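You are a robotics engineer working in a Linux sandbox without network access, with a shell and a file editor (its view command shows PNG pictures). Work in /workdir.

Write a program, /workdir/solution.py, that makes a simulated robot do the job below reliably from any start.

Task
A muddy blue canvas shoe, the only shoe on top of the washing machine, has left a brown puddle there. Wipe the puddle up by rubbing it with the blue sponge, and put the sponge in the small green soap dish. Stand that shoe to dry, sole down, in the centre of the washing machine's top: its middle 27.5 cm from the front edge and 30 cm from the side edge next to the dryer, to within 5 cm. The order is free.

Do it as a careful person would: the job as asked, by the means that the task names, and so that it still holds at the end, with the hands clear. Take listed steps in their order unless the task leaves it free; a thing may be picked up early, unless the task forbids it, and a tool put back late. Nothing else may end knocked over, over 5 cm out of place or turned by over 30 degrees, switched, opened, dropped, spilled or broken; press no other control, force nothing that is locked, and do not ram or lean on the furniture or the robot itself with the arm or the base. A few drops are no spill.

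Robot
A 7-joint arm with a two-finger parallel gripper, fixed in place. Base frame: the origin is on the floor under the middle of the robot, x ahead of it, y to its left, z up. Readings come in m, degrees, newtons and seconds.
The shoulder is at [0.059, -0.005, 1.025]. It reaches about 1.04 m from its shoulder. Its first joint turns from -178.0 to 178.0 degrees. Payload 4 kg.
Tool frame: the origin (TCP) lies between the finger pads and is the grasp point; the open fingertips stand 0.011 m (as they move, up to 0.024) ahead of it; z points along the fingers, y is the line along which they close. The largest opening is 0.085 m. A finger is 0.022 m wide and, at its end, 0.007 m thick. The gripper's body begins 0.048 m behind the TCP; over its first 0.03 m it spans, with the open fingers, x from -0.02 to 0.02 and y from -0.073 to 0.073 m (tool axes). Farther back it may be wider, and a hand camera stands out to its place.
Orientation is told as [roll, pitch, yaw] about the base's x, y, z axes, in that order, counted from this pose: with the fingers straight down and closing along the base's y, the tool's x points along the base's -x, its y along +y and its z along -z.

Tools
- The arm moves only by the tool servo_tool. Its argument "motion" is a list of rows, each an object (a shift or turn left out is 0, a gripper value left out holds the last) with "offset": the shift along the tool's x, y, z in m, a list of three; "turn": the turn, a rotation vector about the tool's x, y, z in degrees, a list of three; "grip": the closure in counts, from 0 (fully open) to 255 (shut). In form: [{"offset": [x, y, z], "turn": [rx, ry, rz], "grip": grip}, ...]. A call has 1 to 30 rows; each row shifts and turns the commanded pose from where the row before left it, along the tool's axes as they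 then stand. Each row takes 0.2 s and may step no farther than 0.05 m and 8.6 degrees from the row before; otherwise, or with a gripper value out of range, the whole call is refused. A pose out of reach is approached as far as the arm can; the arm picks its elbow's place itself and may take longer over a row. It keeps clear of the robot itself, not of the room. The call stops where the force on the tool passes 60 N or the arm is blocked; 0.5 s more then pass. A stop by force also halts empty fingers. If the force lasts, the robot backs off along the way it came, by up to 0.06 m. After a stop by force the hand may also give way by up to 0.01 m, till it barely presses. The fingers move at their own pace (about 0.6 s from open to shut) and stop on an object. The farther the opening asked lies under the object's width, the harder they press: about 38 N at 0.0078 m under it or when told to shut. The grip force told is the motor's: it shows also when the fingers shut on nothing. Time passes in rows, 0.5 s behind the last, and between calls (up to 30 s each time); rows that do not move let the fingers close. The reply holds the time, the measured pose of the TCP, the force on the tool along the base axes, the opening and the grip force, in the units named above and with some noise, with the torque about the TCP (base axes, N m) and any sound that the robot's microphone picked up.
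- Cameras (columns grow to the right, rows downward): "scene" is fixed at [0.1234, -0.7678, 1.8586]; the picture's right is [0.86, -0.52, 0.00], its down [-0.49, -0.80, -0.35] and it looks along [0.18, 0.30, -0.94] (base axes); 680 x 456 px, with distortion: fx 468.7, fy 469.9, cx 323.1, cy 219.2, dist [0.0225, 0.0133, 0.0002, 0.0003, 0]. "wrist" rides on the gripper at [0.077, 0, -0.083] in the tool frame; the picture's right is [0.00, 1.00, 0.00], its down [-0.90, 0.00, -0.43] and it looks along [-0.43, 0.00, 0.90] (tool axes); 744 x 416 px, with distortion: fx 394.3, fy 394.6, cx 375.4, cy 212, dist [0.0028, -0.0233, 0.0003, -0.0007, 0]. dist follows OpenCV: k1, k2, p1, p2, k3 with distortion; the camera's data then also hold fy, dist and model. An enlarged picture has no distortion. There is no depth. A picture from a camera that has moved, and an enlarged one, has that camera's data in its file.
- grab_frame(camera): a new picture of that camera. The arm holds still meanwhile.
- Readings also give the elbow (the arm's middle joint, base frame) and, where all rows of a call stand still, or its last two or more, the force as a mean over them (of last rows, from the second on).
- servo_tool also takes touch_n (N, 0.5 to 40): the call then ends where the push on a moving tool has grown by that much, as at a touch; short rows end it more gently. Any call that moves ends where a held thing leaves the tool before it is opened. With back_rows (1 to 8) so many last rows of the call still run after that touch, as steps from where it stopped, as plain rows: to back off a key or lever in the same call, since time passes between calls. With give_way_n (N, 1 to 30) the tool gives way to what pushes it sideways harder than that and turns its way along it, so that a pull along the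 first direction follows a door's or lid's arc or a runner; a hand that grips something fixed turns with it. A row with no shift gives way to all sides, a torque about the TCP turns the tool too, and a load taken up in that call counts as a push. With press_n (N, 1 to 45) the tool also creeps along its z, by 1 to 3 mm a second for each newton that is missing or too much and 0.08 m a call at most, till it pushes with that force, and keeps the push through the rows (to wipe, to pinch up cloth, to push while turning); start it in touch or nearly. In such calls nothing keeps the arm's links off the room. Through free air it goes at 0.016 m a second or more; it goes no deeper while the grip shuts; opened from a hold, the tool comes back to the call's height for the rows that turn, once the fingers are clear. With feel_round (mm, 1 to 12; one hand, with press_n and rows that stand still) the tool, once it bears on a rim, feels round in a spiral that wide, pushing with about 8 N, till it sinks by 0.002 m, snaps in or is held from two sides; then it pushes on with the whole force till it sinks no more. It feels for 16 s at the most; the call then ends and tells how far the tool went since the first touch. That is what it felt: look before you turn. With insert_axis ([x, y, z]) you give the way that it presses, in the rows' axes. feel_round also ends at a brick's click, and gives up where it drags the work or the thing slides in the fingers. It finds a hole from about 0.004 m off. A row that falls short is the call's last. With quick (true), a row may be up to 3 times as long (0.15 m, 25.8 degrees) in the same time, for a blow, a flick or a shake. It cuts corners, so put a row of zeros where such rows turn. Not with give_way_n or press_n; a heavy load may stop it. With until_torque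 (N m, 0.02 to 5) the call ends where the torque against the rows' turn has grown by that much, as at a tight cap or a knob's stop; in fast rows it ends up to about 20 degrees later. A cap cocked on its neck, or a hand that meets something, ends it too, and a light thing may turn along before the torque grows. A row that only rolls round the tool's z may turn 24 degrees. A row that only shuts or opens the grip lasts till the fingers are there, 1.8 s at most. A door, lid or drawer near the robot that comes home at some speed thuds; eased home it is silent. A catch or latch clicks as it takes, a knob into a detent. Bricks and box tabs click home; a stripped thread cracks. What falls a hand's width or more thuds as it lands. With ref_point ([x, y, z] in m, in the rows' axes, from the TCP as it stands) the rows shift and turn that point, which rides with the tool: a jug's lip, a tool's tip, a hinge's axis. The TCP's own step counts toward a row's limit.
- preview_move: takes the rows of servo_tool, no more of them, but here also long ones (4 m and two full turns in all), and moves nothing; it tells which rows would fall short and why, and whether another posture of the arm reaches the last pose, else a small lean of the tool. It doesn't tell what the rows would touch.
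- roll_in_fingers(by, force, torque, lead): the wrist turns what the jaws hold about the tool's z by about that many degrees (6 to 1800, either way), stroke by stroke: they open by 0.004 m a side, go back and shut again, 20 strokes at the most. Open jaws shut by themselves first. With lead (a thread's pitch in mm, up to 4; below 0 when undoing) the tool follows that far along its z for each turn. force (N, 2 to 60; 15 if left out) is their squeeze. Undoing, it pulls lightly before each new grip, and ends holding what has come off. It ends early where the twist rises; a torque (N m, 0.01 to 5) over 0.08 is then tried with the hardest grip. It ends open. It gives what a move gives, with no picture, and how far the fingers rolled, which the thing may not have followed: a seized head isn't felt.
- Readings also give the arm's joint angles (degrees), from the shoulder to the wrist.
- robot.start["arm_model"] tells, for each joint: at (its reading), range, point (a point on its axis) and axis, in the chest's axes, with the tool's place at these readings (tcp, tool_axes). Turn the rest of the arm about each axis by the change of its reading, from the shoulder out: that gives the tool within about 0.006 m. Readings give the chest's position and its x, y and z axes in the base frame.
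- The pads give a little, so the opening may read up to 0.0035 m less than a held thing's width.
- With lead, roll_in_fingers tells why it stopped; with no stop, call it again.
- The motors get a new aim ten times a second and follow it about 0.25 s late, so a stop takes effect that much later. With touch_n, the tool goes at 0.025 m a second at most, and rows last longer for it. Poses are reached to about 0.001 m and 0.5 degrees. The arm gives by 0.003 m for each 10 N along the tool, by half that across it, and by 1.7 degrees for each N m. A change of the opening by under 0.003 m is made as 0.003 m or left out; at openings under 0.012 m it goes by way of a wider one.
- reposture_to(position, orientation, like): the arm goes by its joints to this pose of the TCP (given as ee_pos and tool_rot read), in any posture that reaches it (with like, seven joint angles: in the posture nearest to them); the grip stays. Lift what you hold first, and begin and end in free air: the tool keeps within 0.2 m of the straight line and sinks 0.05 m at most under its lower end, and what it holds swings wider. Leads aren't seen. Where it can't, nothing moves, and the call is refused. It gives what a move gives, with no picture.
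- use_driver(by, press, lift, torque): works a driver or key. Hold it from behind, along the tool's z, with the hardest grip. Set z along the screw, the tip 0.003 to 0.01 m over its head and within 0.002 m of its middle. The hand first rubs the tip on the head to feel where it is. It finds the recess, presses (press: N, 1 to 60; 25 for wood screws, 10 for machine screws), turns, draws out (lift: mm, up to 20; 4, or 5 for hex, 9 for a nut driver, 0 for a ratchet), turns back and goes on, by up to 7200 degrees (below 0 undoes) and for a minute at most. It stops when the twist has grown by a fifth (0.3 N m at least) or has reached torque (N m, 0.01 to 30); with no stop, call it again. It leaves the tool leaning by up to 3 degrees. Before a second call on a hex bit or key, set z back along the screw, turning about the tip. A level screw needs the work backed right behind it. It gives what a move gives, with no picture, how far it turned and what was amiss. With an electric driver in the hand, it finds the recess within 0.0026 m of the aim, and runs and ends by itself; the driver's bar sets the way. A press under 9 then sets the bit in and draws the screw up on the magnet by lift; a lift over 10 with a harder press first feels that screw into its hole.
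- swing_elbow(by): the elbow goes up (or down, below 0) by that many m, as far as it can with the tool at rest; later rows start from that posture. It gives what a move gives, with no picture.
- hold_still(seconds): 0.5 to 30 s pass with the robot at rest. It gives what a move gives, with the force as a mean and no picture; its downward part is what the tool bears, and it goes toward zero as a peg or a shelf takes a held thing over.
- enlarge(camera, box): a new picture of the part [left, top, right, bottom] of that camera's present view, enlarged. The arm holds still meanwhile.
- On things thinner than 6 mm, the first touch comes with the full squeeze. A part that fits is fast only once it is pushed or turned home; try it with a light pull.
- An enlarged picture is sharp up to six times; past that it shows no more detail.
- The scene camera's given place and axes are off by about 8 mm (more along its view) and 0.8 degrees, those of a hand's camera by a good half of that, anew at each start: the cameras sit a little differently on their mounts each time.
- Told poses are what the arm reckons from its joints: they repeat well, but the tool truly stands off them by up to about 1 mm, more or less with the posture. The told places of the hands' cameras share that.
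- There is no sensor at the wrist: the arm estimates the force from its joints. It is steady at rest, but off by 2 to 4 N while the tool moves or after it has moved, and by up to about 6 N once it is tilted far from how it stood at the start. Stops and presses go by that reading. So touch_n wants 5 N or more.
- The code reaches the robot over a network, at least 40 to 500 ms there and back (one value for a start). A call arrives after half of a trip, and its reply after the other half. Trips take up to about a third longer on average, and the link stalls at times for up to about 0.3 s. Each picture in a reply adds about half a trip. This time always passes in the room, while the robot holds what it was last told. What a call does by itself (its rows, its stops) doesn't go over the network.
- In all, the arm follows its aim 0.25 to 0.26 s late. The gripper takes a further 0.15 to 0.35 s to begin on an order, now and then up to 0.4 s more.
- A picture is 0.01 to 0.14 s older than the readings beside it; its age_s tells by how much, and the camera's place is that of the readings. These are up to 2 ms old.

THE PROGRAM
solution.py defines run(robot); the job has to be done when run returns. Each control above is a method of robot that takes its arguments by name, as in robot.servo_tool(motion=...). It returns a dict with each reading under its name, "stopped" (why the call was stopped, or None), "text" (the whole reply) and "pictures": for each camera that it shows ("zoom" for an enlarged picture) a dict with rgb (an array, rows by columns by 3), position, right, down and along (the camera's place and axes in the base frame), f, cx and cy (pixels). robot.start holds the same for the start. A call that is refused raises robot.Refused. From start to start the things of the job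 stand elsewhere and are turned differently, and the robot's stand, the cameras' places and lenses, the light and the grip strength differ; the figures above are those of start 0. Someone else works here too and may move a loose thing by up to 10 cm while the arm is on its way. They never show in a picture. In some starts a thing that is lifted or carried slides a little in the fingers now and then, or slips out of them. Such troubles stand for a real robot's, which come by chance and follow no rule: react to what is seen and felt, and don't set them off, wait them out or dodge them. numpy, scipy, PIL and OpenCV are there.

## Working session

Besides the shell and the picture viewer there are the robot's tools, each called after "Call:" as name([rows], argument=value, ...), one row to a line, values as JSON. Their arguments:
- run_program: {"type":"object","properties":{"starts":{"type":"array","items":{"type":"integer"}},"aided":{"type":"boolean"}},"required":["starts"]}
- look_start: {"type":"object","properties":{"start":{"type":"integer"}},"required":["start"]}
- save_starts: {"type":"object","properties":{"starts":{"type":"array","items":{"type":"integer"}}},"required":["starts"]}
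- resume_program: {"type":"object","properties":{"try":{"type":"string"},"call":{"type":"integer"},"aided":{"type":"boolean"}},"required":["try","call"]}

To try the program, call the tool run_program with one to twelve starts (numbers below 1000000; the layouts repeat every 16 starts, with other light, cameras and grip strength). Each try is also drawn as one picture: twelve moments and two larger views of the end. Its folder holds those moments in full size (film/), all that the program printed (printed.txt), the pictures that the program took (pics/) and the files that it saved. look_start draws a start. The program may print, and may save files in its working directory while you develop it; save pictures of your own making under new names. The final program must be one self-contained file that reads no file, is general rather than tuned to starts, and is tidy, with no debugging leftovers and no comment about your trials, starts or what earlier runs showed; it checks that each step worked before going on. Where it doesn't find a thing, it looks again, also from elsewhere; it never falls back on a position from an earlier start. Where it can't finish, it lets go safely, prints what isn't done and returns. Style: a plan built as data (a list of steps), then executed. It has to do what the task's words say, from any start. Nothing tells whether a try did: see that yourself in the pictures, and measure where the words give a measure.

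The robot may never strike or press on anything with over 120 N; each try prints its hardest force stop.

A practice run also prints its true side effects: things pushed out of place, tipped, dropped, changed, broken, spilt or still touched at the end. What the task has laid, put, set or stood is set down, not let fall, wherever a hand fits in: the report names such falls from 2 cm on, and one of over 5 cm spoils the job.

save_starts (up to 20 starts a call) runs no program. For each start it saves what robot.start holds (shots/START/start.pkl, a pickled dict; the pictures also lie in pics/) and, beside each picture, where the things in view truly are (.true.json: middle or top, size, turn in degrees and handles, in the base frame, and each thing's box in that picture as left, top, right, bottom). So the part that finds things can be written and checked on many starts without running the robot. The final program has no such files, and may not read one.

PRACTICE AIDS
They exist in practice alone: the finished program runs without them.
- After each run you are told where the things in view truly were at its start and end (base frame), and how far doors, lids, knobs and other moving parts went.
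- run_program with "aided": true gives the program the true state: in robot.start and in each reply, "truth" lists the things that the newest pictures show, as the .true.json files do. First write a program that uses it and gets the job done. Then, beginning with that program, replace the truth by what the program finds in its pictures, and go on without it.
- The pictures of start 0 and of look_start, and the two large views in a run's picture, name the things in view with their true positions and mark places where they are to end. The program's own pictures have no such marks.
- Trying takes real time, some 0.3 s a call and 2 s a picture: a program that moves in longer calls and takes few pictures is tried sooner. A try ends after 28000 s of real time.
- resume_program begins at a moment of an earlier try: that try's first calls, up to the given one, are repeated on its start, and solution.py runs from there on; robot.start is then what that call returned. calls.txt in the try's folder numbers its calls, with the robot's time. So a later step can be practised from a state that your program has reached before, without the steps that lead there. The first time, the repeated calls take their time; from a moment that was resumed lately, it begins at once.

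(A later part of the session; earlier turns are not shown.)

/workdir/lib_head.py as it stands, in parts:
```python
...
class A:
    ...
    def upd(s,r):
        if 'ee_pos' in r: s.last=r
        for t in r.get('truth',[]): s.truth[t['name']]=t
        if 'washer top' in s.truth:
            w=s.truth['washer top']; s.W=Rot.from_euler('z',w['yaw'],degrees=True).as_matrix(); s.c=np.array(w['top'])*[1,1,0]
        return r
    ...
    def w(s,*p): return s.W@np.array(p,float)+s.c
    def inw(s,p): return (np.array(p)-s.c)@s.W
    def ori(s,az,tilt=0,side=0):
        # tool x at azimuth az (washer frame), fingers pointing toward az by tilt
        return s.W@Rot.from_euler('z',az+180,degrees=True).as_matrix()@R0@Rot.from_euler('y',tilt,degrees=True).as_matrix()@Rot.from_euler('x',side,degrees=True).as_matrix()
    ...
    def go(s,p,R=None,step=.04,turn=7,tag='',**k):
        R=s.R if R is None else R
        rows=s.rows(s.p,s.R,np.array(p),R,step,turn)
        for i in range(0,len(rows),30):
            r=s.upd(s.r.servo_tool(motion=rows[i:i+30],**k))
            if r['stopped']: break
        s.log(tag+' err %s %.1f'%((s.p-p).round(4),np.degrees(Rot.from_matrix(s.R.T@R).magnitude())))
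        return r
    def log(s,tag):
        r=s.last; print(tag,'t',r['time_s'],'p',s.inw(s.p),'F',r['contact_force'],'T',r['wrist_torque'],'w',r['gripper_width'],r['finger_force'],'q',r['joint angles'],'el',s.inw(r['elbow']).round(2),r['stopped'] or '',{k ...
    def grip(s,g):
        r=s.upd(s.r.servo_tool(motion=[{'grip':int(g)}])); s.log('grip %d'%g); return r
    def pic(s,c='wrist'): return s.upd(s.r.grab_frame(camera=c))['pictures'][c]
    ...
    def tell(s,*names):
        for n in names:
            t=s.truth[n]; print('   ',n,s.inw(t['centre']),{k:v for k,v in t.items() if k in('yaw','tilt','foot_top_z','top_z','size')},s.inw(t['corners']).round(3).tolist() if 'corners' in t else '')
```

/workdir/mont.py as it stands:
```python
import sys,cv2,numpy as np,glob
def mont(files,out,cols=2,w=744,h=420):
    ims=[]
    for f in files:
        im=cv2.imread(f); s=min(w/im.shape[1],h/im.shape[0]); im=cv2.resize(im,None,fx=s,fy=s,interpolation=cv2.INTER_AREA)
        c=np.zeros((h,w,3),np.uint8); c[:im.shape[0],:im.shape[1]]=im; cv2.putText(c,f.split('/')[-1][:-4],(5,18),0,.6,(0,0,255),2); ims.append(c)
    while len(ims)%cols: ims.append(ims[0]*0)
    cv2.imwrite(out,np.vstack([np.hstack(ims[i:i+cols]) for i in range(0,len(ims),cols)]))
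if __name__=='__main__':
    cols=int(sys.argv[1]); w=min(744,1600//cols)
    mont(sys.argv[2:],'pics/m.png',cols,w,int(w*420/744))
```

Call:
run_program(starts=[3], aided=true)

```text
start 3: the program ran to its end; ended at 33 s after 29 calls; force stops 0; side effects: sink sponge is still touched; picture: runs/005_start3/film.png
truly, at the start (base frame, m): blue sponge middle [0.227, -0.679, 0.865]; soap dish middle [0.461, -0.629, 0.86], turned 13.0 degrees; canvas shoe middle [0.092, -0.7, 0.897], turned 135.0 degrees; washer top top [0.315, -0.626, 0.85], turned -135.0 degrees; washer program dial middle [0.114, -0.418, 0.776], turned to -0.0 degrees (shut 0.0, open 315.0); washer soap drawer middle [0.306, -0.355, 0.77], slid to 0.0 (shut 0.0, open 0.2)
truly, at the end (base frame, m): blue sponge middle [0.12, -0.558, 0.973]; soap dish middle [0.461, -0.629, 0.86], turned 13.0 degrees; canvas shoe middle [0.092, -0.7, 0.897], turned 135.0 degrees; washer top top [0.315, -0.626, 0.85], turned -135.0 degrees; washer program dial middle [0.114, -0.418, 0.776], turned to -0.0 degrees (shut 0.0, open 315.0); washer soap drawer middle [0.306, -0.355, 0.77], slid to 0.0 (shut 0.0, open 0.2); laundry pod middle [0.316, -0.843, 0.862], turned -47.0 degrees; laundry pod middle [0.278, -0.881, 0.862], turned -47.0 degrees; dryer water tank middle [-0.158, -0.778, 0.768], slid to 0.0 (shut 0.0, open 0.2); laundry pod middle [0.352, -0.879, 0.862], turned -46.0 degrees; pod tub middle [0.333, -0.898, 0.875], turned -45.0 degrees; laundry pod middle [0.314, -0.917, 0.862], turned -46.0 degrees
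truly, parts that move: washer program dial turns from 0 (shut) to 315 (open) degrees: -0 at the start, -0 to -0 on the way, -0 at the end; washer soap drawer slides from 0 (shut) to 200 (open) mm: 0 at the start, 0 to 0 on the way, 0 at the end; dryer water tank slides from 0 (shut) to 200 (open) mm: 0 at the start, 0 to 0 on the way, 0 at the end; washer door turns from 0 (shut) to 130 (open) degrees: 0 at the start, 0 to 0 on the way, 0 at the end
[0.067, 0.023, 0.922], [0.068, -0.071, 0.927], [0.13, -0.071, 0.927], [0.129, 0.023, 0.926]]
 err [-0.0005 -0.0003  0.0008] 0.3 t 19.9 p [ 0.0906 -0.1302  0.8908] F [0.9, 1.5, 1.6] T [0.02, 0.25, -0.04] w 0.0456 4.4 q [-97.9, 40.0, -17.3, 84.4, -3.4, 41.8, 43.2] el [-0.04 -0.46  1.35]  
 err [ 0.0003 -0.0004  0.0015] 0.4 t 20.7 p [ 0.0901 -0.1295  0.8865] F [-0.4, -0.3, 5.4] T [0.38, 0.15, 0.02] w 0.0459 5.6 q [-97.0, 40.0, -16.6, 85.1, -3.1, 40.6, 42.3] el [-0.05 -0.46  1.35]  
 err [0.0002 0.0002 0.0005] 0.3 t 21.5 p [ 0.0897 -0.13    0.8835] F [0.7, -0.7, 5.3] T [0.24, 0.25, 0.05] w 0.0465 6.1 q [-97.3, 40.2, -16.9, 85.4, -3.0, 40.0, 43.0] el [-0.05 -0.46  1.35]  
 err [-0.     -0.0009  0.0006] 0.2 t 22.3 p [ 0.0907 -0.1294  0.8816] F [0.5, 0.6, 6.2] T [0.21, 0.11, -0.01] w 0.0465 5.7 q [-97.5, 40.7, -17.0, 84.8, -3.2, 40.7, 43.2] el [-0.04 -0.46  1.34]  
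 err [0.0002 0.0002 0.0011] 0.1 t 23.1 p [ 0.0897 -0.13    0.8801] F [1.2, -1.1, 7.5] T [0.27, 0.33, 0.07] w 0.0468 6.2 q [-97.6, 40.7, -17.0, 85.3, -3.2, 40.1, 43.2] el [-0.04 -0.46  1.34]  
 err [-0.0001 -0.0002  0.0014] 0.2 t 24.0 p [ 0.0902 -0.13    0.8784] F [0.8, -0.9, 8.5] T [0.32, 0.17, 0.1] w 0.0468 6.5 q [-97.6, 40.8, -17.1, 85.3, -3.3, 39.8, 43.3] el [-0.04 -0.46  1.34]  
 err [ 0.0005 -0.0007  0.001 ] 0.7 t 25.4 p [ 0.0902 -0.1292  0.876 ] F [-0.8, -0.4, 10.4] T [0.14, 0.01, 0.03] w 0.0484 7.9 q [-96.9, 40.7, -16.4, 85.9, -3.0, 38.8, 42.5] el [-0.04 -0.46  1.34]  
    blue sponge [ 0.0898 -0.1237  0.864 ] {'top_z': 0.881} [[0.059, -0.076, 0.864], [0.059, -0.17, 0.867], [0.121, -0.17, 0.867], [0.121, -0.077, 0.868]]
 err [-0.0002 -0.0001 -0.0015] 0.2 t 27.0 p [ 0.0902 -0.1301  0.8775] F [0.3, -0.6, 8.6] T [0.18, 0.14, 0.06] w 0.048 6.0 q [-97.7, 40.9, -17.1, 85.6, -3.4, 39.5, 43.4] el [-0.04 -0.46  1.34]  
 err [ 0.0017 -0.0004 -0.0001] 0.4 t 29.4 p [ 0.0893 -0.2186  0.8774] F [1.9, -2.8, 6.4] T [0.18, -0.07, 0.15] w 0.048 5.2 q [-108.6, 34.9, -20.7, 98.4, -5.5, 35.2, 52.0] el [-0.05 -0.52  1.37]  
    blue sponge [ 0.0884 -0.21    0.865 ] {'top_z': 0.884} [[0.057, -0.164, 0.866], [0.058, -0.257, 0.866], [0.12, -0.256, 0.865], [0.118, -0.162, 0.857]]
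 err [-0.0016  0.0015 -0.0041] 0.6 t 32.6 p [ 0.0901 -0.1922  0.9959] F [0.1, 1.2, 1.0] T [0.03, 0.17, 0.0] w 0.048 3.5 q [-105.6, 28.4, -20.8, 83.8, -4.5, 55.3, 45.5] el [-0.09 -0.53  1.4 ]  
    blue sponge [ 0.0898 -0.186   0.973 ] {'top_z': 0.989} [[0.059, -0.139, 0.97], [0.059, -0.233, 0.976], [0.121, -0.233, 0.975], [0.12, -0.139, 0.974]]
```

```bash
cd /workdir; head -16 runs/005_start3/printed.txt | sed 's/ q \[.*//' ; python3 mont.py 3 $(ls runs/005_start3/pics/*.png | tail -n +3)
```

```text
 err [ 0.0001  0.0002 -0.0002] 0.3 t 2.6 p [-0.0002 -0.3     1.1198] F [1.7, 1.6, 1.2] T [-0.24, 0.23, 0.03] w 0.0853 0.1
 err [-0.0007 -0.001   0.0021] 0.4 t 5.4 p [ 0.1012 -0.0998  1.0021] F [0.3, 0.0, 1.0] T [0.17, 0.09, 0.01] w 0.0853 0.1
grip 30 t 6.8 p [ 0.101  -0.1002  1.0014] F [-0.2, 0.1, 0.5] T [0.11, 0.1, 0.06] w 0.0753 0.1
 err [ 0.0005 -0.0004  0.0002] 0.1 t 7.9 p [ 0.1    -0.0494  0.9502] F [0.8, 0.3, 0.6] T [0.1, 0.23, -0.03] w 0.0753 0.0
 err [ 0.0006 -0.0002  0.0002] 0.1 t 9.7 p [ 0.0997 -0.0294  0.8832] F [0.7, 0.2, 2.4] T [0.27, 0.24, 0.11] w 0.0753 0.1
    blue sponge [ 0.0997 -0.0247  0.865 ] {'top_z': 0.88} [[0.069, 0.023, 0.863], [0.069, -0.074, 0.867], [0.13, -0.074, 0.867], [0.13, 0.023, 0.867]]
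grip 70 t 11.3 p [ 0.0999 -0.0298  0.8836] F [0.5, 0.3, 2.7] T [0.25, 0.17, 0.07] w 0.0605 1.8
grip 85 t 12.3 p [ 0.0999 -0.0299  0.8836] F [0.5, 0.8, 3.3] T [0.17, 0.18, 0.04] w 0.0555 3.0
grip 100 t 14.0 p [ 0.0999 -0.0298  0.8841] F [-0.8, 1.2, 3.1] T [0.12, 0.05, 0.01] w 0.0524 4.2
grip 115 t 16.0 p [ 0.1001 -0.0302  0.8846] F [0.2, 1.3, 4.7] T [0.16, 0.24, 0.01] w 0.0456 3.1
    blue sponge [ 0.0997 -0.0247  0.865 ] {'top_z': 0.88} [[0.068, 0.023, 0.863], [0.069, -0.071, 0.867], [0.13, -0.072, 0.867], [0.13, 0.023, 0.867]]
 err [ 0.0008  0.0005 -0.0019] 0.2 t 17.8 p [ 0.0991 -0.0298  0.9481] F [-1.0, -0.5, 0.7] T [0.31, -0.03, 0.09] w 0.0456 4.3
    blue sponge [ 0.099 -0.024  0.924] {'top_z': 0.94} [[0.067, 0.023, 0.922], [0.068, -0.071, 0.927], [0.13, -0.071, 0.927], [0.129, 0.023, 0.926]]
 err [-0.0005 -0.0003  0.0008] 0.3 t 19.9 p [ 0.0906 -0.1302  0.8908] F [0.9, 1.5, 1.6] T [0.02, 0.25, -0.04] w 0.0456 4.4
 err [ 0.0003 -0.0004  0.0015] 0.4 t 20.7 p [ 0.0901 -0.1295  0.8865] F [-0.4, -0.3, 5.4] T [0.38, 0.15, 0.02] w 0.0459 5.6
 err [0.0002 0.0002 0.0005] 0.3 t 21.5 p [ 0.0897 -0.13    0.8835] F [0.7, -0.7, 5.3] T [0.24, 0.25, 0.05] w 0.0465 6.1
```

View /workdir/pics/m.png

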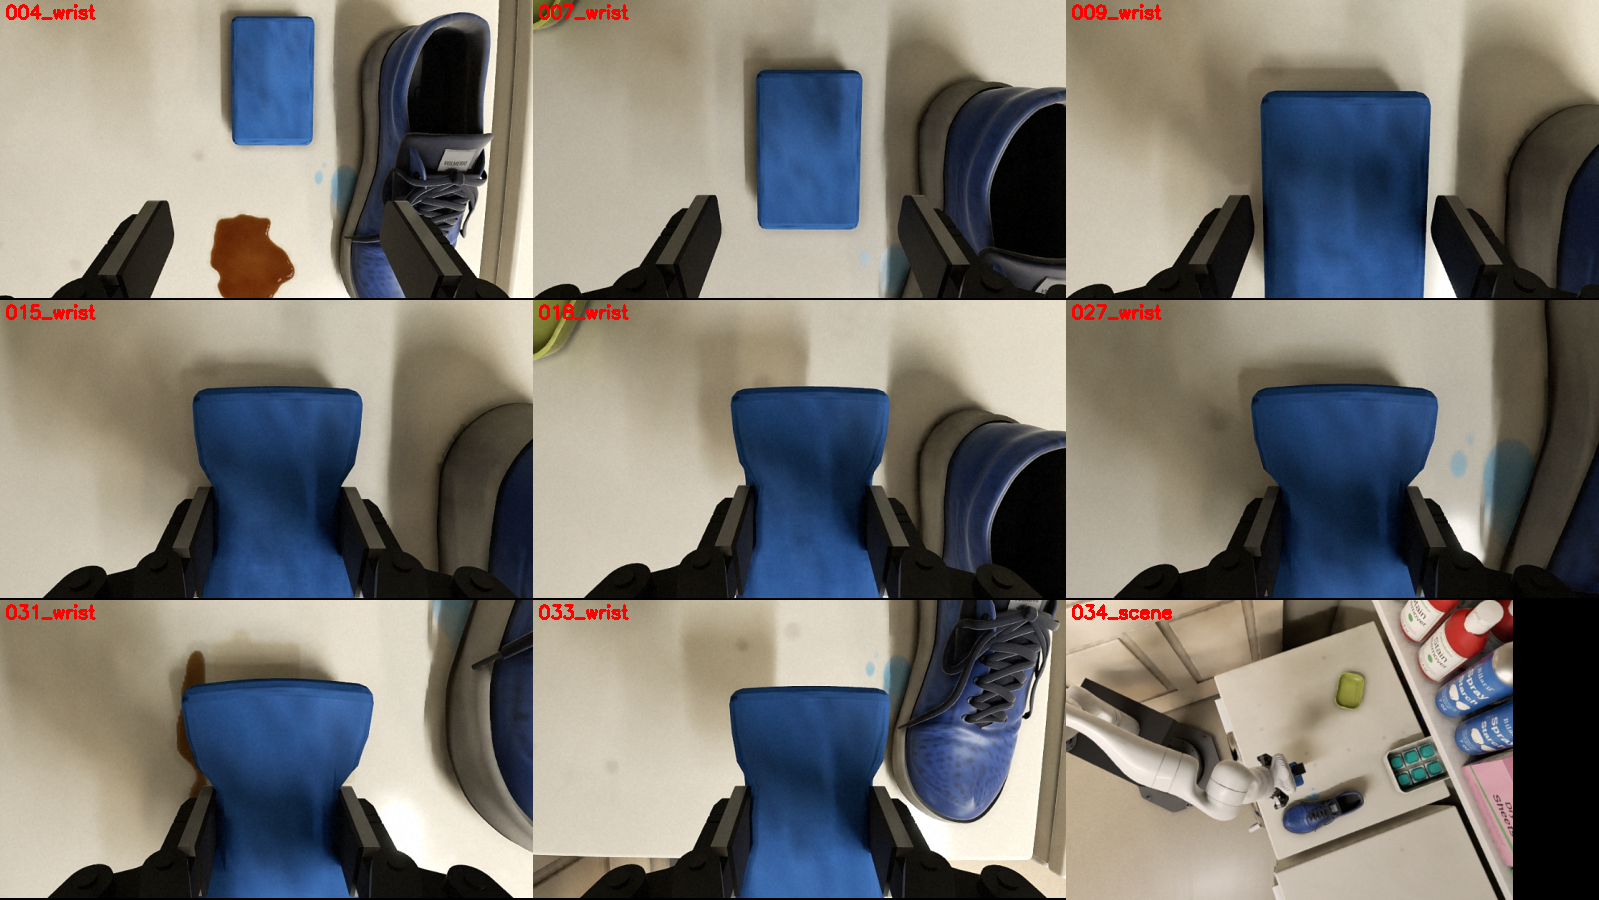

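```bash
cd /workdir; cat > ex.py <<'E'
def run(robot):
    a=A(robot)
    a.go(a.w(0,-.3,1.12),a.ori(20,0))
    t=a.truth['canvas shoe']; c=a.inw(t['centre']); yaw=np.radians(t['yaw']+135)
    d=np.array([np.cos(yaw),np.sin(yaw),0]); az=np.degrees(yaw)%180
    R=a.ori(az,25)
    g=c+d*-0.015; g[2]=0.903
    P=a.w(*g)
    a.go(P-R[:,2]*0.12,R); a.pic()
    a.go(P-R[:,2]*0.05,R,step=.02)
    a.go(P,R,step=.01,touch_n=8); a.pic(); a.tell('canvas shoe')
    a.grip(255); a.pic(); a.tell('canvas shoe')
    a.go(P+[0,0,.04],R,step=.01); a.pic(); a.tell('canvas shoe')
    a.upd(robot.hold_still(seconds=5)); a.log('hold'); a.pic(); a.tell('canvas shoe')
    a.go(a.w(g[0],g[1]-0.03,.96),R,step=.01); 
    a.go(a.w(0.0,g[1]-0.03,.96),R,step=.02); a.pic(); a.tell('canvas shoe')
    a.go(a.w(0.0,g[1]-0.03,.92),R,step=.01); 
    a.go(a.w(0.0,g[1]-0.03,.89),R,step=.005,touch_n=6); a.pic(); a.tell('canvas shoe')
    a.grip(0)
    a.go(a.p-R[:,2]*0.12,R,step=.02); a.pic(); a.tell('canvas shoe')
E
cat lib_head.py ex.py > solution.py
```

```text
(no output)
```

Call:
run_program(starts=[3,7], aided=true)

```text
start 3: the program ran to its end; ended at 30 s after 21 calls; force stops 0; side effects: none; picture: runs/006_start3/film.png
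truly, at the start (base frame, m): blue sponge middle [0.227, -0.679, 0.865]; soap dish middle [0.461, -0.629, 0.86], turned 13.0 degrees; canvas shoe middle [0.092, -0.7, 0.897], turned 135.0 degrees; washer top top [0.315, -0.626, 0.85], turned -135.0 degrees; washer program dial middle [0.114, -0.418, 0.776], turned to -0.0 degrees (shut 0.0, open 315.0); washer soap drawer middle [0.306, -0.355, 0.77], slid to 0.0 (shut 0.0, open 0.2)
truly, at the end (base frame, m): blue sponge middle [0.227, -0.679, 0.865]; soap dish middle [0.461, -0.629, 0.86], turned 13.0 degrees; canvas shoe middle [0.194, -0.497, 0.897], turned 130.0 degrees; washer top top [0.315, -0.626, 0.85], turned -135.0 degrees; washer program dial middle [0.114, -0.418, 0.776], turned to -0.0 degrees (shut 0.0, open 315.0); washer soap drawer middle [0.306, -0.355, 0.77], slid to 0.0 (shut 0.0, open 0.2); laundry pod middle [0.316, -0.843, 0.862], turned -47.0 degrees; laundry pod middle [0.278, -0.881, 0.862], turned -47.0 degrees; laundry pod middle [0.352, -0.879, 0.862], turned -46.0 degrees; pod tub middle [0.333, -0.898, 0.875], turned -45.0 degrees
truly, parts that move: washer program dial turns from 0 (shut) to 315 (open) degrees: -0 at the start, -0 to -0 on the way, -0 at the end; washer soap drawer slides from 0 (shut) to 200 (open) mm: 0 at the start, 0 to 0 on the way, 0 at the end; dryer water tank slides from 0 (shut) to 200 (open) mm: 0 at the start, 0 to 0 on the way, 0 at the end
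-15.2, 58.9, -7.6, 53.6, 51.8] el [ 0.01 -0.45  1.29]  
    canvas shoe [ 0.2135 -0.1499  0.897 ] {'size': [0.251, 0.094, 0.094], 'yaw': 137.0, 'tilt': 1, 'foot_top_z': [0.85, 0.944]} 
 err [ 0.0023  0.0008 -0.0059] 0.6 t 13.4 p [ 0.2078 -0.0893  0.9371] F [1.9, -0.5, -0.3] T [0.25, 0.36, -0.09] w 0.0347 21.4 q [-101.0, 50.2, -15.3, 55.8, -8.1, 58.5, 50.8] el [ 0.01 -0.45  1.3 ]  
    canvas shoe [ 0.2029 -0.1478  0.915 ] {'size': [0.251, 0.094, 0.094], 'yaw': 131.0, 'tilt': 9, 'foot_top_z': [0.849, 0.981]} 
hold t 19.2 p [ 0.2087 -0.0893  0.9368] F [1.3, -0.4, -0.9] T [0.22, 0.24, -0.04] w 0.0344 24.7 q [-101.0, 50.2, -15.2, 55.6, -8.1, 58.6, 50.8] el [ 0.01 -0.45  1.3 ]  
    canvas shoe [ 0.2036 -0.1471  0.915 ] {'size': [0.251, 0.094, 0.094], 'yaw': 131.0, 'tilt': 9, 'foot_top_z': [0.849, 0.981]} 
 err [0.0007 0.0007 0.0002] 0.2 t 20.8 p [ 0.209  -0.1203  0.9602] F [2.1, -0.1, -2.2] T [0.15, 0.36, -0.05] w 0.0335 23.4 q [-104.1, 46.0, -16.0, 60.0, -8.7, 58.7, 52.9] el [-0.   -0.47  1.32]  
 err [-0.0014  0.0005 -0.0007] 0.3 t 23.6 p [ 0.0006 -0.1217  0.9593] F [-1.4, -1.6, -1.2] T [0.34, -0.12, 0.17] w 0.0335 22.9 q [-91.3, 27.3, -16.1, 94.4, -9.5, 38.6, 39.9] el [-0.12 -0.49  1.4 ]  
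    canvas shoe [-0.0049 -0.1789  0.933 ] {'size': [0.251, 0.094, 0.094], 'yaw': 131.0, 'tilt': 14, 'foot_top_z': [0.856, 1.011]} 
 err [ 0.0012 -0.0007  0.0005] 0.7 t 25.2 p [-0.0004 -0.119   0.9205] F [0.8, -2.0, 0.1] T [0.31, 0.21, 0.22] w 0.0335 23.1 q [-90.5, 30.6, -15.6, 97.0, -9.4, 33.1, 40.3] el [-0.11 -0.48  1.39]  
 err [ 0.0017 -0.0007  0.026 ] 0.4 t 26.5 p [-0.0007 -0.1187  0.916 ] F [0.8, -0.1, -1.8] T [0.16, 0.06, 0.03] w 0.0335 23.6 q [-90.5, 30.9, -15.8, 97.7, -9.6, 31.8, 40.6] el [-0.1  -0.48  1.39] stopped in row 3: the force on the tool changed by as much as was asked; the commanded pose now lies on the row's line, as far along as the tool got 
    canvas shoe [-0.0057 -0.1782  0.901 ] {'size': [0.251, 0.094, 0.094], 'yaw': 131.0, 'tilt': 3, 'foot_top_z': [0.85, 0.953]} 
grip 0 t 28.1 p [-0.0002 -0.1194  0.917 ] F [1.2, 0.0, 0.6] T [0.2, 0.19, 0.02] w 0.0853 0.1 q [-91.6, 30.8, -16.6, 98.3, -10.3, 31.0, 41.7] el [-0.1  -0.48  1.39]  
 err [ 0.0001  0.0003 -0.0001] 0.2 t 29.9 p [-0.0005 -0.1703  1.0257] F [1.4, -0.2, 1.8] T [0.28, 0.34, 0.08] w 0.0853 0.0 q [-97.0, 18.2, -17.0, 95.0, -12.7, 47.8, 43.6] el [-0.16 -0.55  1.43]  
    canvas shoe [-0.0057 -0.1768  0.897 ] {'size': [0.251, 0.094, 0.094], 'yaw': 130.0, 'tilt': 0, 'foot_top_z': [0.85, 0.944]}

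start 7: the program ran to its end; ended at 35 s after 21 calls; force stops 0; side effects: none; picture: runs/006_start7/film.png
truly, at the start (base frame, m): blue sponge middle [0.227, -0.679, 0.865]; soap dish middle [0.54, -0.54, 0.86], turned 119.0 degrees; canvas shoe middle [0.128, -0.737, 0.897], turned -54.0 degrees; washer top top [0.315, -0.626, 0.85], turned -135.0 degrees; washer program dial middle [0.114, -0.418, 0.776], turned to -0.0 degrees (shut 0.0, open 315.0); washer soap drawer middle [0.306, -0.355, 0.77], slid to 0.0 (shut 0.0, open 0.2)
truly, at the end (base frame, m): blue sponge middle [0.227, -0.679, 0.865]; soap dish middle [0.54, -0.54, 0.86], turned 119.0 degrees; canvas shoe middle [0.252, -0.572, 0.897], turned -54.0 degrees; washer top top [0.315, -0.626, 0.85], turned -135.0 degrees; washer soap drawer middle [0.306, -0.355, 0.77], slid to 0.0 (shut 0.0, open 0.2); laundry pod middle [0.316, -0.843, 0.862], turned -47.0 degrees; laundry pod middle [0.278, -0.881, 0.862], turned -47.0 degrees; laundry pod middle [0.352, -0.879, 0.862], turned -46.0 degrees; pod tub middle [0.333, -0.898, 0.875], turned -45.0 degrees; laundry pod middle [0.314, -0.917, 0.862], turned -46.0 degrees
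truly, parts that move: washer program dial turns from 0 (shut) to 315 (open) degrees: -0 at the start, -0 to -0 on the way, -0 at the end; washer soap drawer slides from 0 (shut) to 200 (open) mm: 0 at the start, 0 to 0 on the way, 0 at the end; dryer water tank slides from 0 (shut) to 200 (open) mm: 0 at the start, 0 to 0 on the way, 0 at the end
93.2, 50.6, -2.7, 58.9, -16.8, 51.8, 45.9] el [-0.02 -0.41  1.29]  
    canvas shoe [ 0.2157 -0.053   0.897 ] {'size': [0.251, 0.094, 0.094], 'yaw': -54.0, 'tilt': 0, 'foot_top_z': [0.85, 0.944]} 
 err [ 0.0019  0.0007 -0.0046] 0.2 t 15.2 p [ 0.2065 -0.0677  0.9384] F [0.7, 0.9, -2.5] T [-0.14, 0.18, -0.1] w 0.0363 22.3 q [-92.4, 48.6, -2.1, 57.1, -16.3, 55.0, 44.3] el [-0.03 -0.41  1.3 ]  
    canvas shoe [ 0.2128 -0.0516  0.929 ] {'size': [0.251, 0.094, 0.094], 'yaw': -54.0, 'tilt': 1, 'foot_top_z': [0.88, 0.977]} 
hold t 21.4 p [ 0.2065 -0.0675  0.9387] F [0.7, 0.9, -2.7] T [-0.13, 0.17, -0.1] w 0.0363 21.8 q [-92.4, 48.6, -2.1, 57.1, -16.2, 55.0, 44.3] el [-0.03 -0.41  1.3 ]  
    canvas shoe [ 0.2121 -0.0509  0.928 ] {'size': [0.251, 0.094, 0.094], 'yaw': -54.0, 'tilt': 1, 'foot_top_z': [0.88, 0.977]} 
 err [-0.0001 -0.0004  0.0009] 0.1 t 23.2 p [ 0.2087 -0.0983  0.9609] F [1.2, 0.0, -3.1] T [-0.02, 0.18, -0.18] w 0.0363 22.1 q [-95.0, 44.8, -2.6, 60.4, -16.5, 56.2, 46.4] el [-0.03 -0.44  1.32]  
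 err [-0.0008 -0.0002 -0.0003] 0.4 t 26.2 p [ 0.0007 -0.099   0.9597] F [0.4, 0.0, -3.2] T [-0.04, 0.13, 0.11] w 0.0363 22.1 q [-77.6, 27.3, -1.3, 93.0, -14.4, 37.4, 32.7] el [-0.15 -0.46  1.4 ]  
    canvas shoe [ 0.0064 -0.0827  0.949 ] {'size': [0.251, 0.094, 0.094], 'yaw': -53.0, 'tilt': 1, 'foot_top_z': [0.9, 0.998]} 
 err [0.0003 0.0001 0.    ] 0.3 t 28.3 p [-0.0003 -0.0984  0.92  ] F [0.2, 0.1, -2.2] T [0.11, 0.1, 0.06] w 0.0363 22.0 q [-78.5, 30.2, -2.6, 96.7, -16.1, 30.7, 34.6] el [-0.14 -0.45  1.39]  
 err [ 0.0004 -0.0002  0.0182] 0.3 t 30.1 p [-0.0001 -0.0981  0.9082] F [-0.4, 1.1, -0.2] T [-0.03, 0.06, -0.01] w 0.036 21.4 q [-78.8, 31.2, -3.1, 97.5, -16.5, 28.8, 35.3] el [-0.14 -0.44  1.38] stopped in row 5: the force on the tool changed by as much as was asked; the commanded pose now lies on the row's line, as far along as the tool got 
    canvas shoe [ 0.0057 -0.082   0.898 ] {'size': [0.251, 0.094, 0.094], 'yaw': -54.0, 'tilt': 1, 'foot_top_z': [0.85, 0.946]} 
grip 0 t 32.0 p [ 0.0006 -0.0985  0.9078] F [0.4, 1.7, -0.3] T [-0.32, 0.07, -0.06] w 0.0851 0.1 q [-78.9, 31.4, -3.1, 97.3, -16.5, 29.2, 35.4] el [-0.14 -0.44  1.38]  
 err [0.0006 0.0002 0.0005] 0.2 t 34.2 p [-0.0078 -0.1483  1.0171] F [0.2, 0.0, -0.1] T [0.04, 0.01, -0.07] w 0.0851 0.1 q [-79.8, 18.0, -0.8, 96.0, -14.4, 44.1, 33.4] el [-0.18 -0.52  1.43]  
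    canvas shoe [ 0.0064 -0.0827  0.897 ] {'size': [0.251, 0.094, 0.094], 'yaw': -54.0, 'tilt': 0, 'foot_top_z': [0.85, 0.944]}
```

```bash
cd /workdir; for s in 3 7; do head -8 runs/006_start$s/printed.txt | sed 's/ q \[.*\] el//' | cut -c1-220; done; python3 mont.py 3 $(ls runs/006_start3/pics/*.png | tail -n +3 | head -4) $(ls runs/006_start3/pics/*.png | tail -n 2) $(ls runs/006_start7/pics/*.png | tail -n +3 | head -3)
```

```text
 err [ 0.     -0.0003  0.0003] 0.2 t 2.6 p [ 0.0002 -0.2997  1.1203] F [1.9, 1.5, 1.2] T [-0.19, 0.3, 0.07] w 0.0853 0.1 [-0.2  -0.54  1.43]  
 err [-0.     -0.0001  0.0017] 0.3 t 5.4 p [ 0.2101 -0.1411  1.0135] F [0.5, -0.3, 1.1] T [0.25, 0.17, 0.01] w 0.0853 0.1 [-0.01 -0.49  1.34]  
 err [ 0.0001 -0.0001 -0.0006] 0.2 t 7.0 p [ 0.21   -0.1113  0.9477] F [-0.7, -0.4, 1.6] T [0.3, 0.14, 0.06] w 0.0853 0.1 [ 0.   -0.47  1.31]  
 err [ 0.0007  0.0002 -0.0006] 0.4 t 9.6 p [ 0.2094 -0.09    0.9024] F [-0.1, 0.0, 2.2] T [0.3, 0.21, 0.0] w 0.0853 0.0 [ 0.01 -0.45  1.29]  
    canvas shoe [ 0.222  -0.1513  0.897 ] {'size': [0.251, 0.094, 0.094], 'yaw': 135.0, 'tilt': 0, 'foot_top_z': [0.85, 0.944]} 
grip 255 t 11.6 p [ 0.2123 -0.0909  0.909 ] F [-3.5, 1.5, 6.9] T [0.27, -0.17, 0.25] w 0.0415 23.0 [ 0.01 -0.45  1.29]  
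    canvas shoe [ 0.2135 -0.1499  0.897 ] {'size': [0.251, 0.094, 0.094], 'yaw': 137.0, 'tilt': 1, 'foot_top_z': [0.85, 0.944]} 
 err [ 0.0023  0.0008 -0.0059] 0.6 t 13.4 p [ 0.2078 -0.0893  0.9371] F [1.9, -0.5, -0.3] T [0.25, 0.36, -0.09] w 0.0347 21.4 [ 0.01 -0.45  1.3 ]  
 err [-0.0002 -0.0004  0.0002] 0.4 t 2.6 p [ 0.0004 -0.2998  1.1202] F [0.5, -0.4, 1.2] T [0.16, 0.18, -0.04] w 0.0851 0.1 [-0.21 -0.53  1.43]  
 err [-0.0018 -0.0008  0.0013] 0.5 t 5.4 p [ 0.2022 -0.1194  1.0131] F [0.2, 0.3, 0.8] T [-0.12, 0.22, 0.09] w 0.0851 0.0 [-0.05 -0.46  1.35]  
 err [-0.0002  0.0011  0.0003] 0.3 t 7.3 p [ 0.2044 -0.0903  0.9486] F [-0.2, 0.1, 0.0] T [-0.04, -0.06, 0.05] w 0.0851 0.2 [-0.03 -0.43  1.32]  
 err [ 0.0008  0.0001 -0.0003] 0.4 t 10.1 p [ 0.2077 -0.068   0.9027] F [1.4, 0.1, 0.1] T [-0.11, 0.34, -0.04] w 0.0851 0.1 [-0.02 -0.41  1.29]  
    canvas shoe [ 0.2107 -0.0537  0.897 ] {'size': [0.251, 0.094, 0.094], 'yaw': -54.0, 'tilt': 0, 'foot_top_z': [0.85, 0.944]} 
grip 255 t 12.9 p [ 0.2099 -0.0697  0.907 ] F [-1.7, 2.4, 7.6] T [-0.04, -0.04, 0.0] w 0.0383 21.2 [-0.02 -0.41  1.29]  
    canvas shoe [ 0.2157 -0.053   0.897 ] {'size': [0.251, 0.094, 0.094], 'yaw': -54.0, 'tilt': 0, 'foot_top_z': [0.85, 0.944]} 
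 err [ 0.0019  0.0007 -0.0046] 0.2 t 15.2 p [ 0.2065 -0.0677  0.9384] F [0.7, 0.9, -2.5] T [-0.14, 0.18, -0.1] w 0.0363 22.3 [-0.03 -0.41  1.3 ]  
```

View /workdir/pics/m.png

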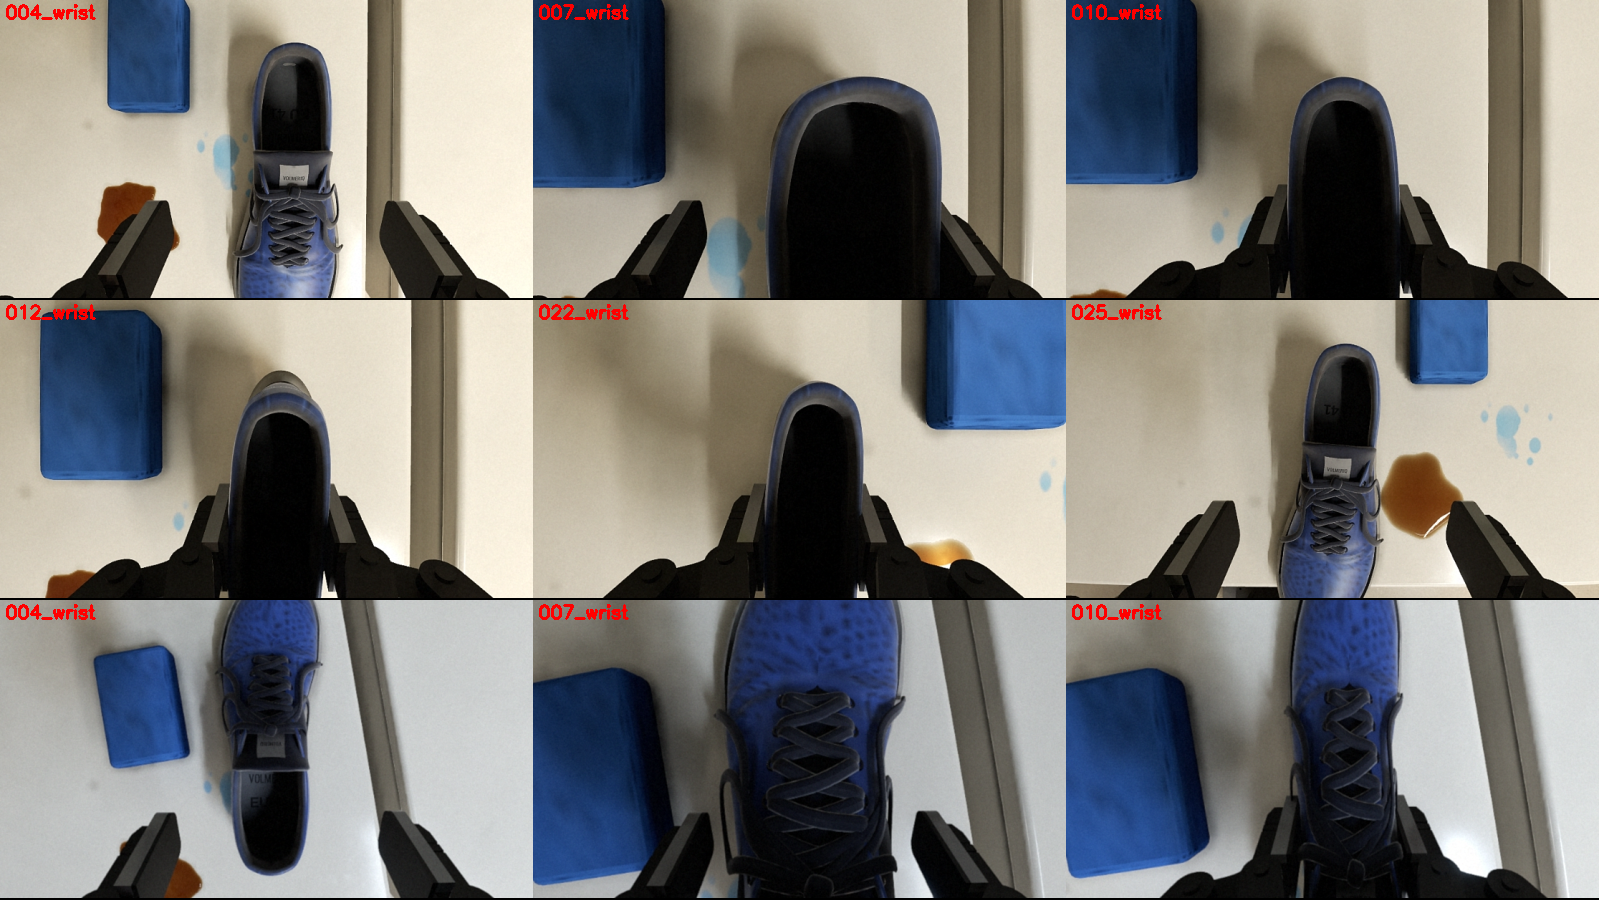

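```bash
cd /workdir; cat > ex.py <<'E'
import json
def run(robot):
    a=A(robot); rec=[]
    def snap(tag,c='wrist'):
        p=a.pic(c); rec.append(dict(tag=tag,cam=c,pic=p,read={k:a.last[k] for k in('ee_pos','tool_rot','gripper_width')},truth=dict(a.truth)))
    a.go((a.p+a.w(0,-.2,1.1))/2,a.ori(20,0))
    a.go(a.w(0,-.2,1.1),a.ori(90,25)); a.upd(robot.hold_still(seconds=.5)); snap('overA'); snap('scene','scene')
    a.go(a.w(0,-.17,1.08),a.ori(90,45)); a.upd(robot.hold_still(seconds=.5)); snap('overB')
    for n,back in (('soap dish',.13),('blue sponge',.08),('canvas shoe',.12)):
        t=a.truth[n]; c=a.inw(t['centre'])
        az=90 if n!='canvas shoe' else (t['yaw']+135)%180
        R=a.ori(az,30 if n=='soap dish' else 22)
        c[2]=0.885 if n!='canvas shoe' else .903
        a.go(a.w(*c)-R[:,2]*back+[0,0,0.0 if n!='blue sponge' else .02],R); a.upd(robot.hold_still(seconds=.5)); snap(n)
    a.go(a.w(0.08,-.12,1.04),a.ori(30,25)); a.upd(robot.hold_still(seconds=.5)); snap('side')
    pickle.dump(rec,open('rec.pkl','wb'))
    print(a.truth.get('pod tub'))
E
cat lib_head.py ex.py > solution.py; sed -i 's/        r=s.last; print(tag/        r=s.last; r["stopped"] and print(tag/' solution.py
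```

```text
(no output)
```

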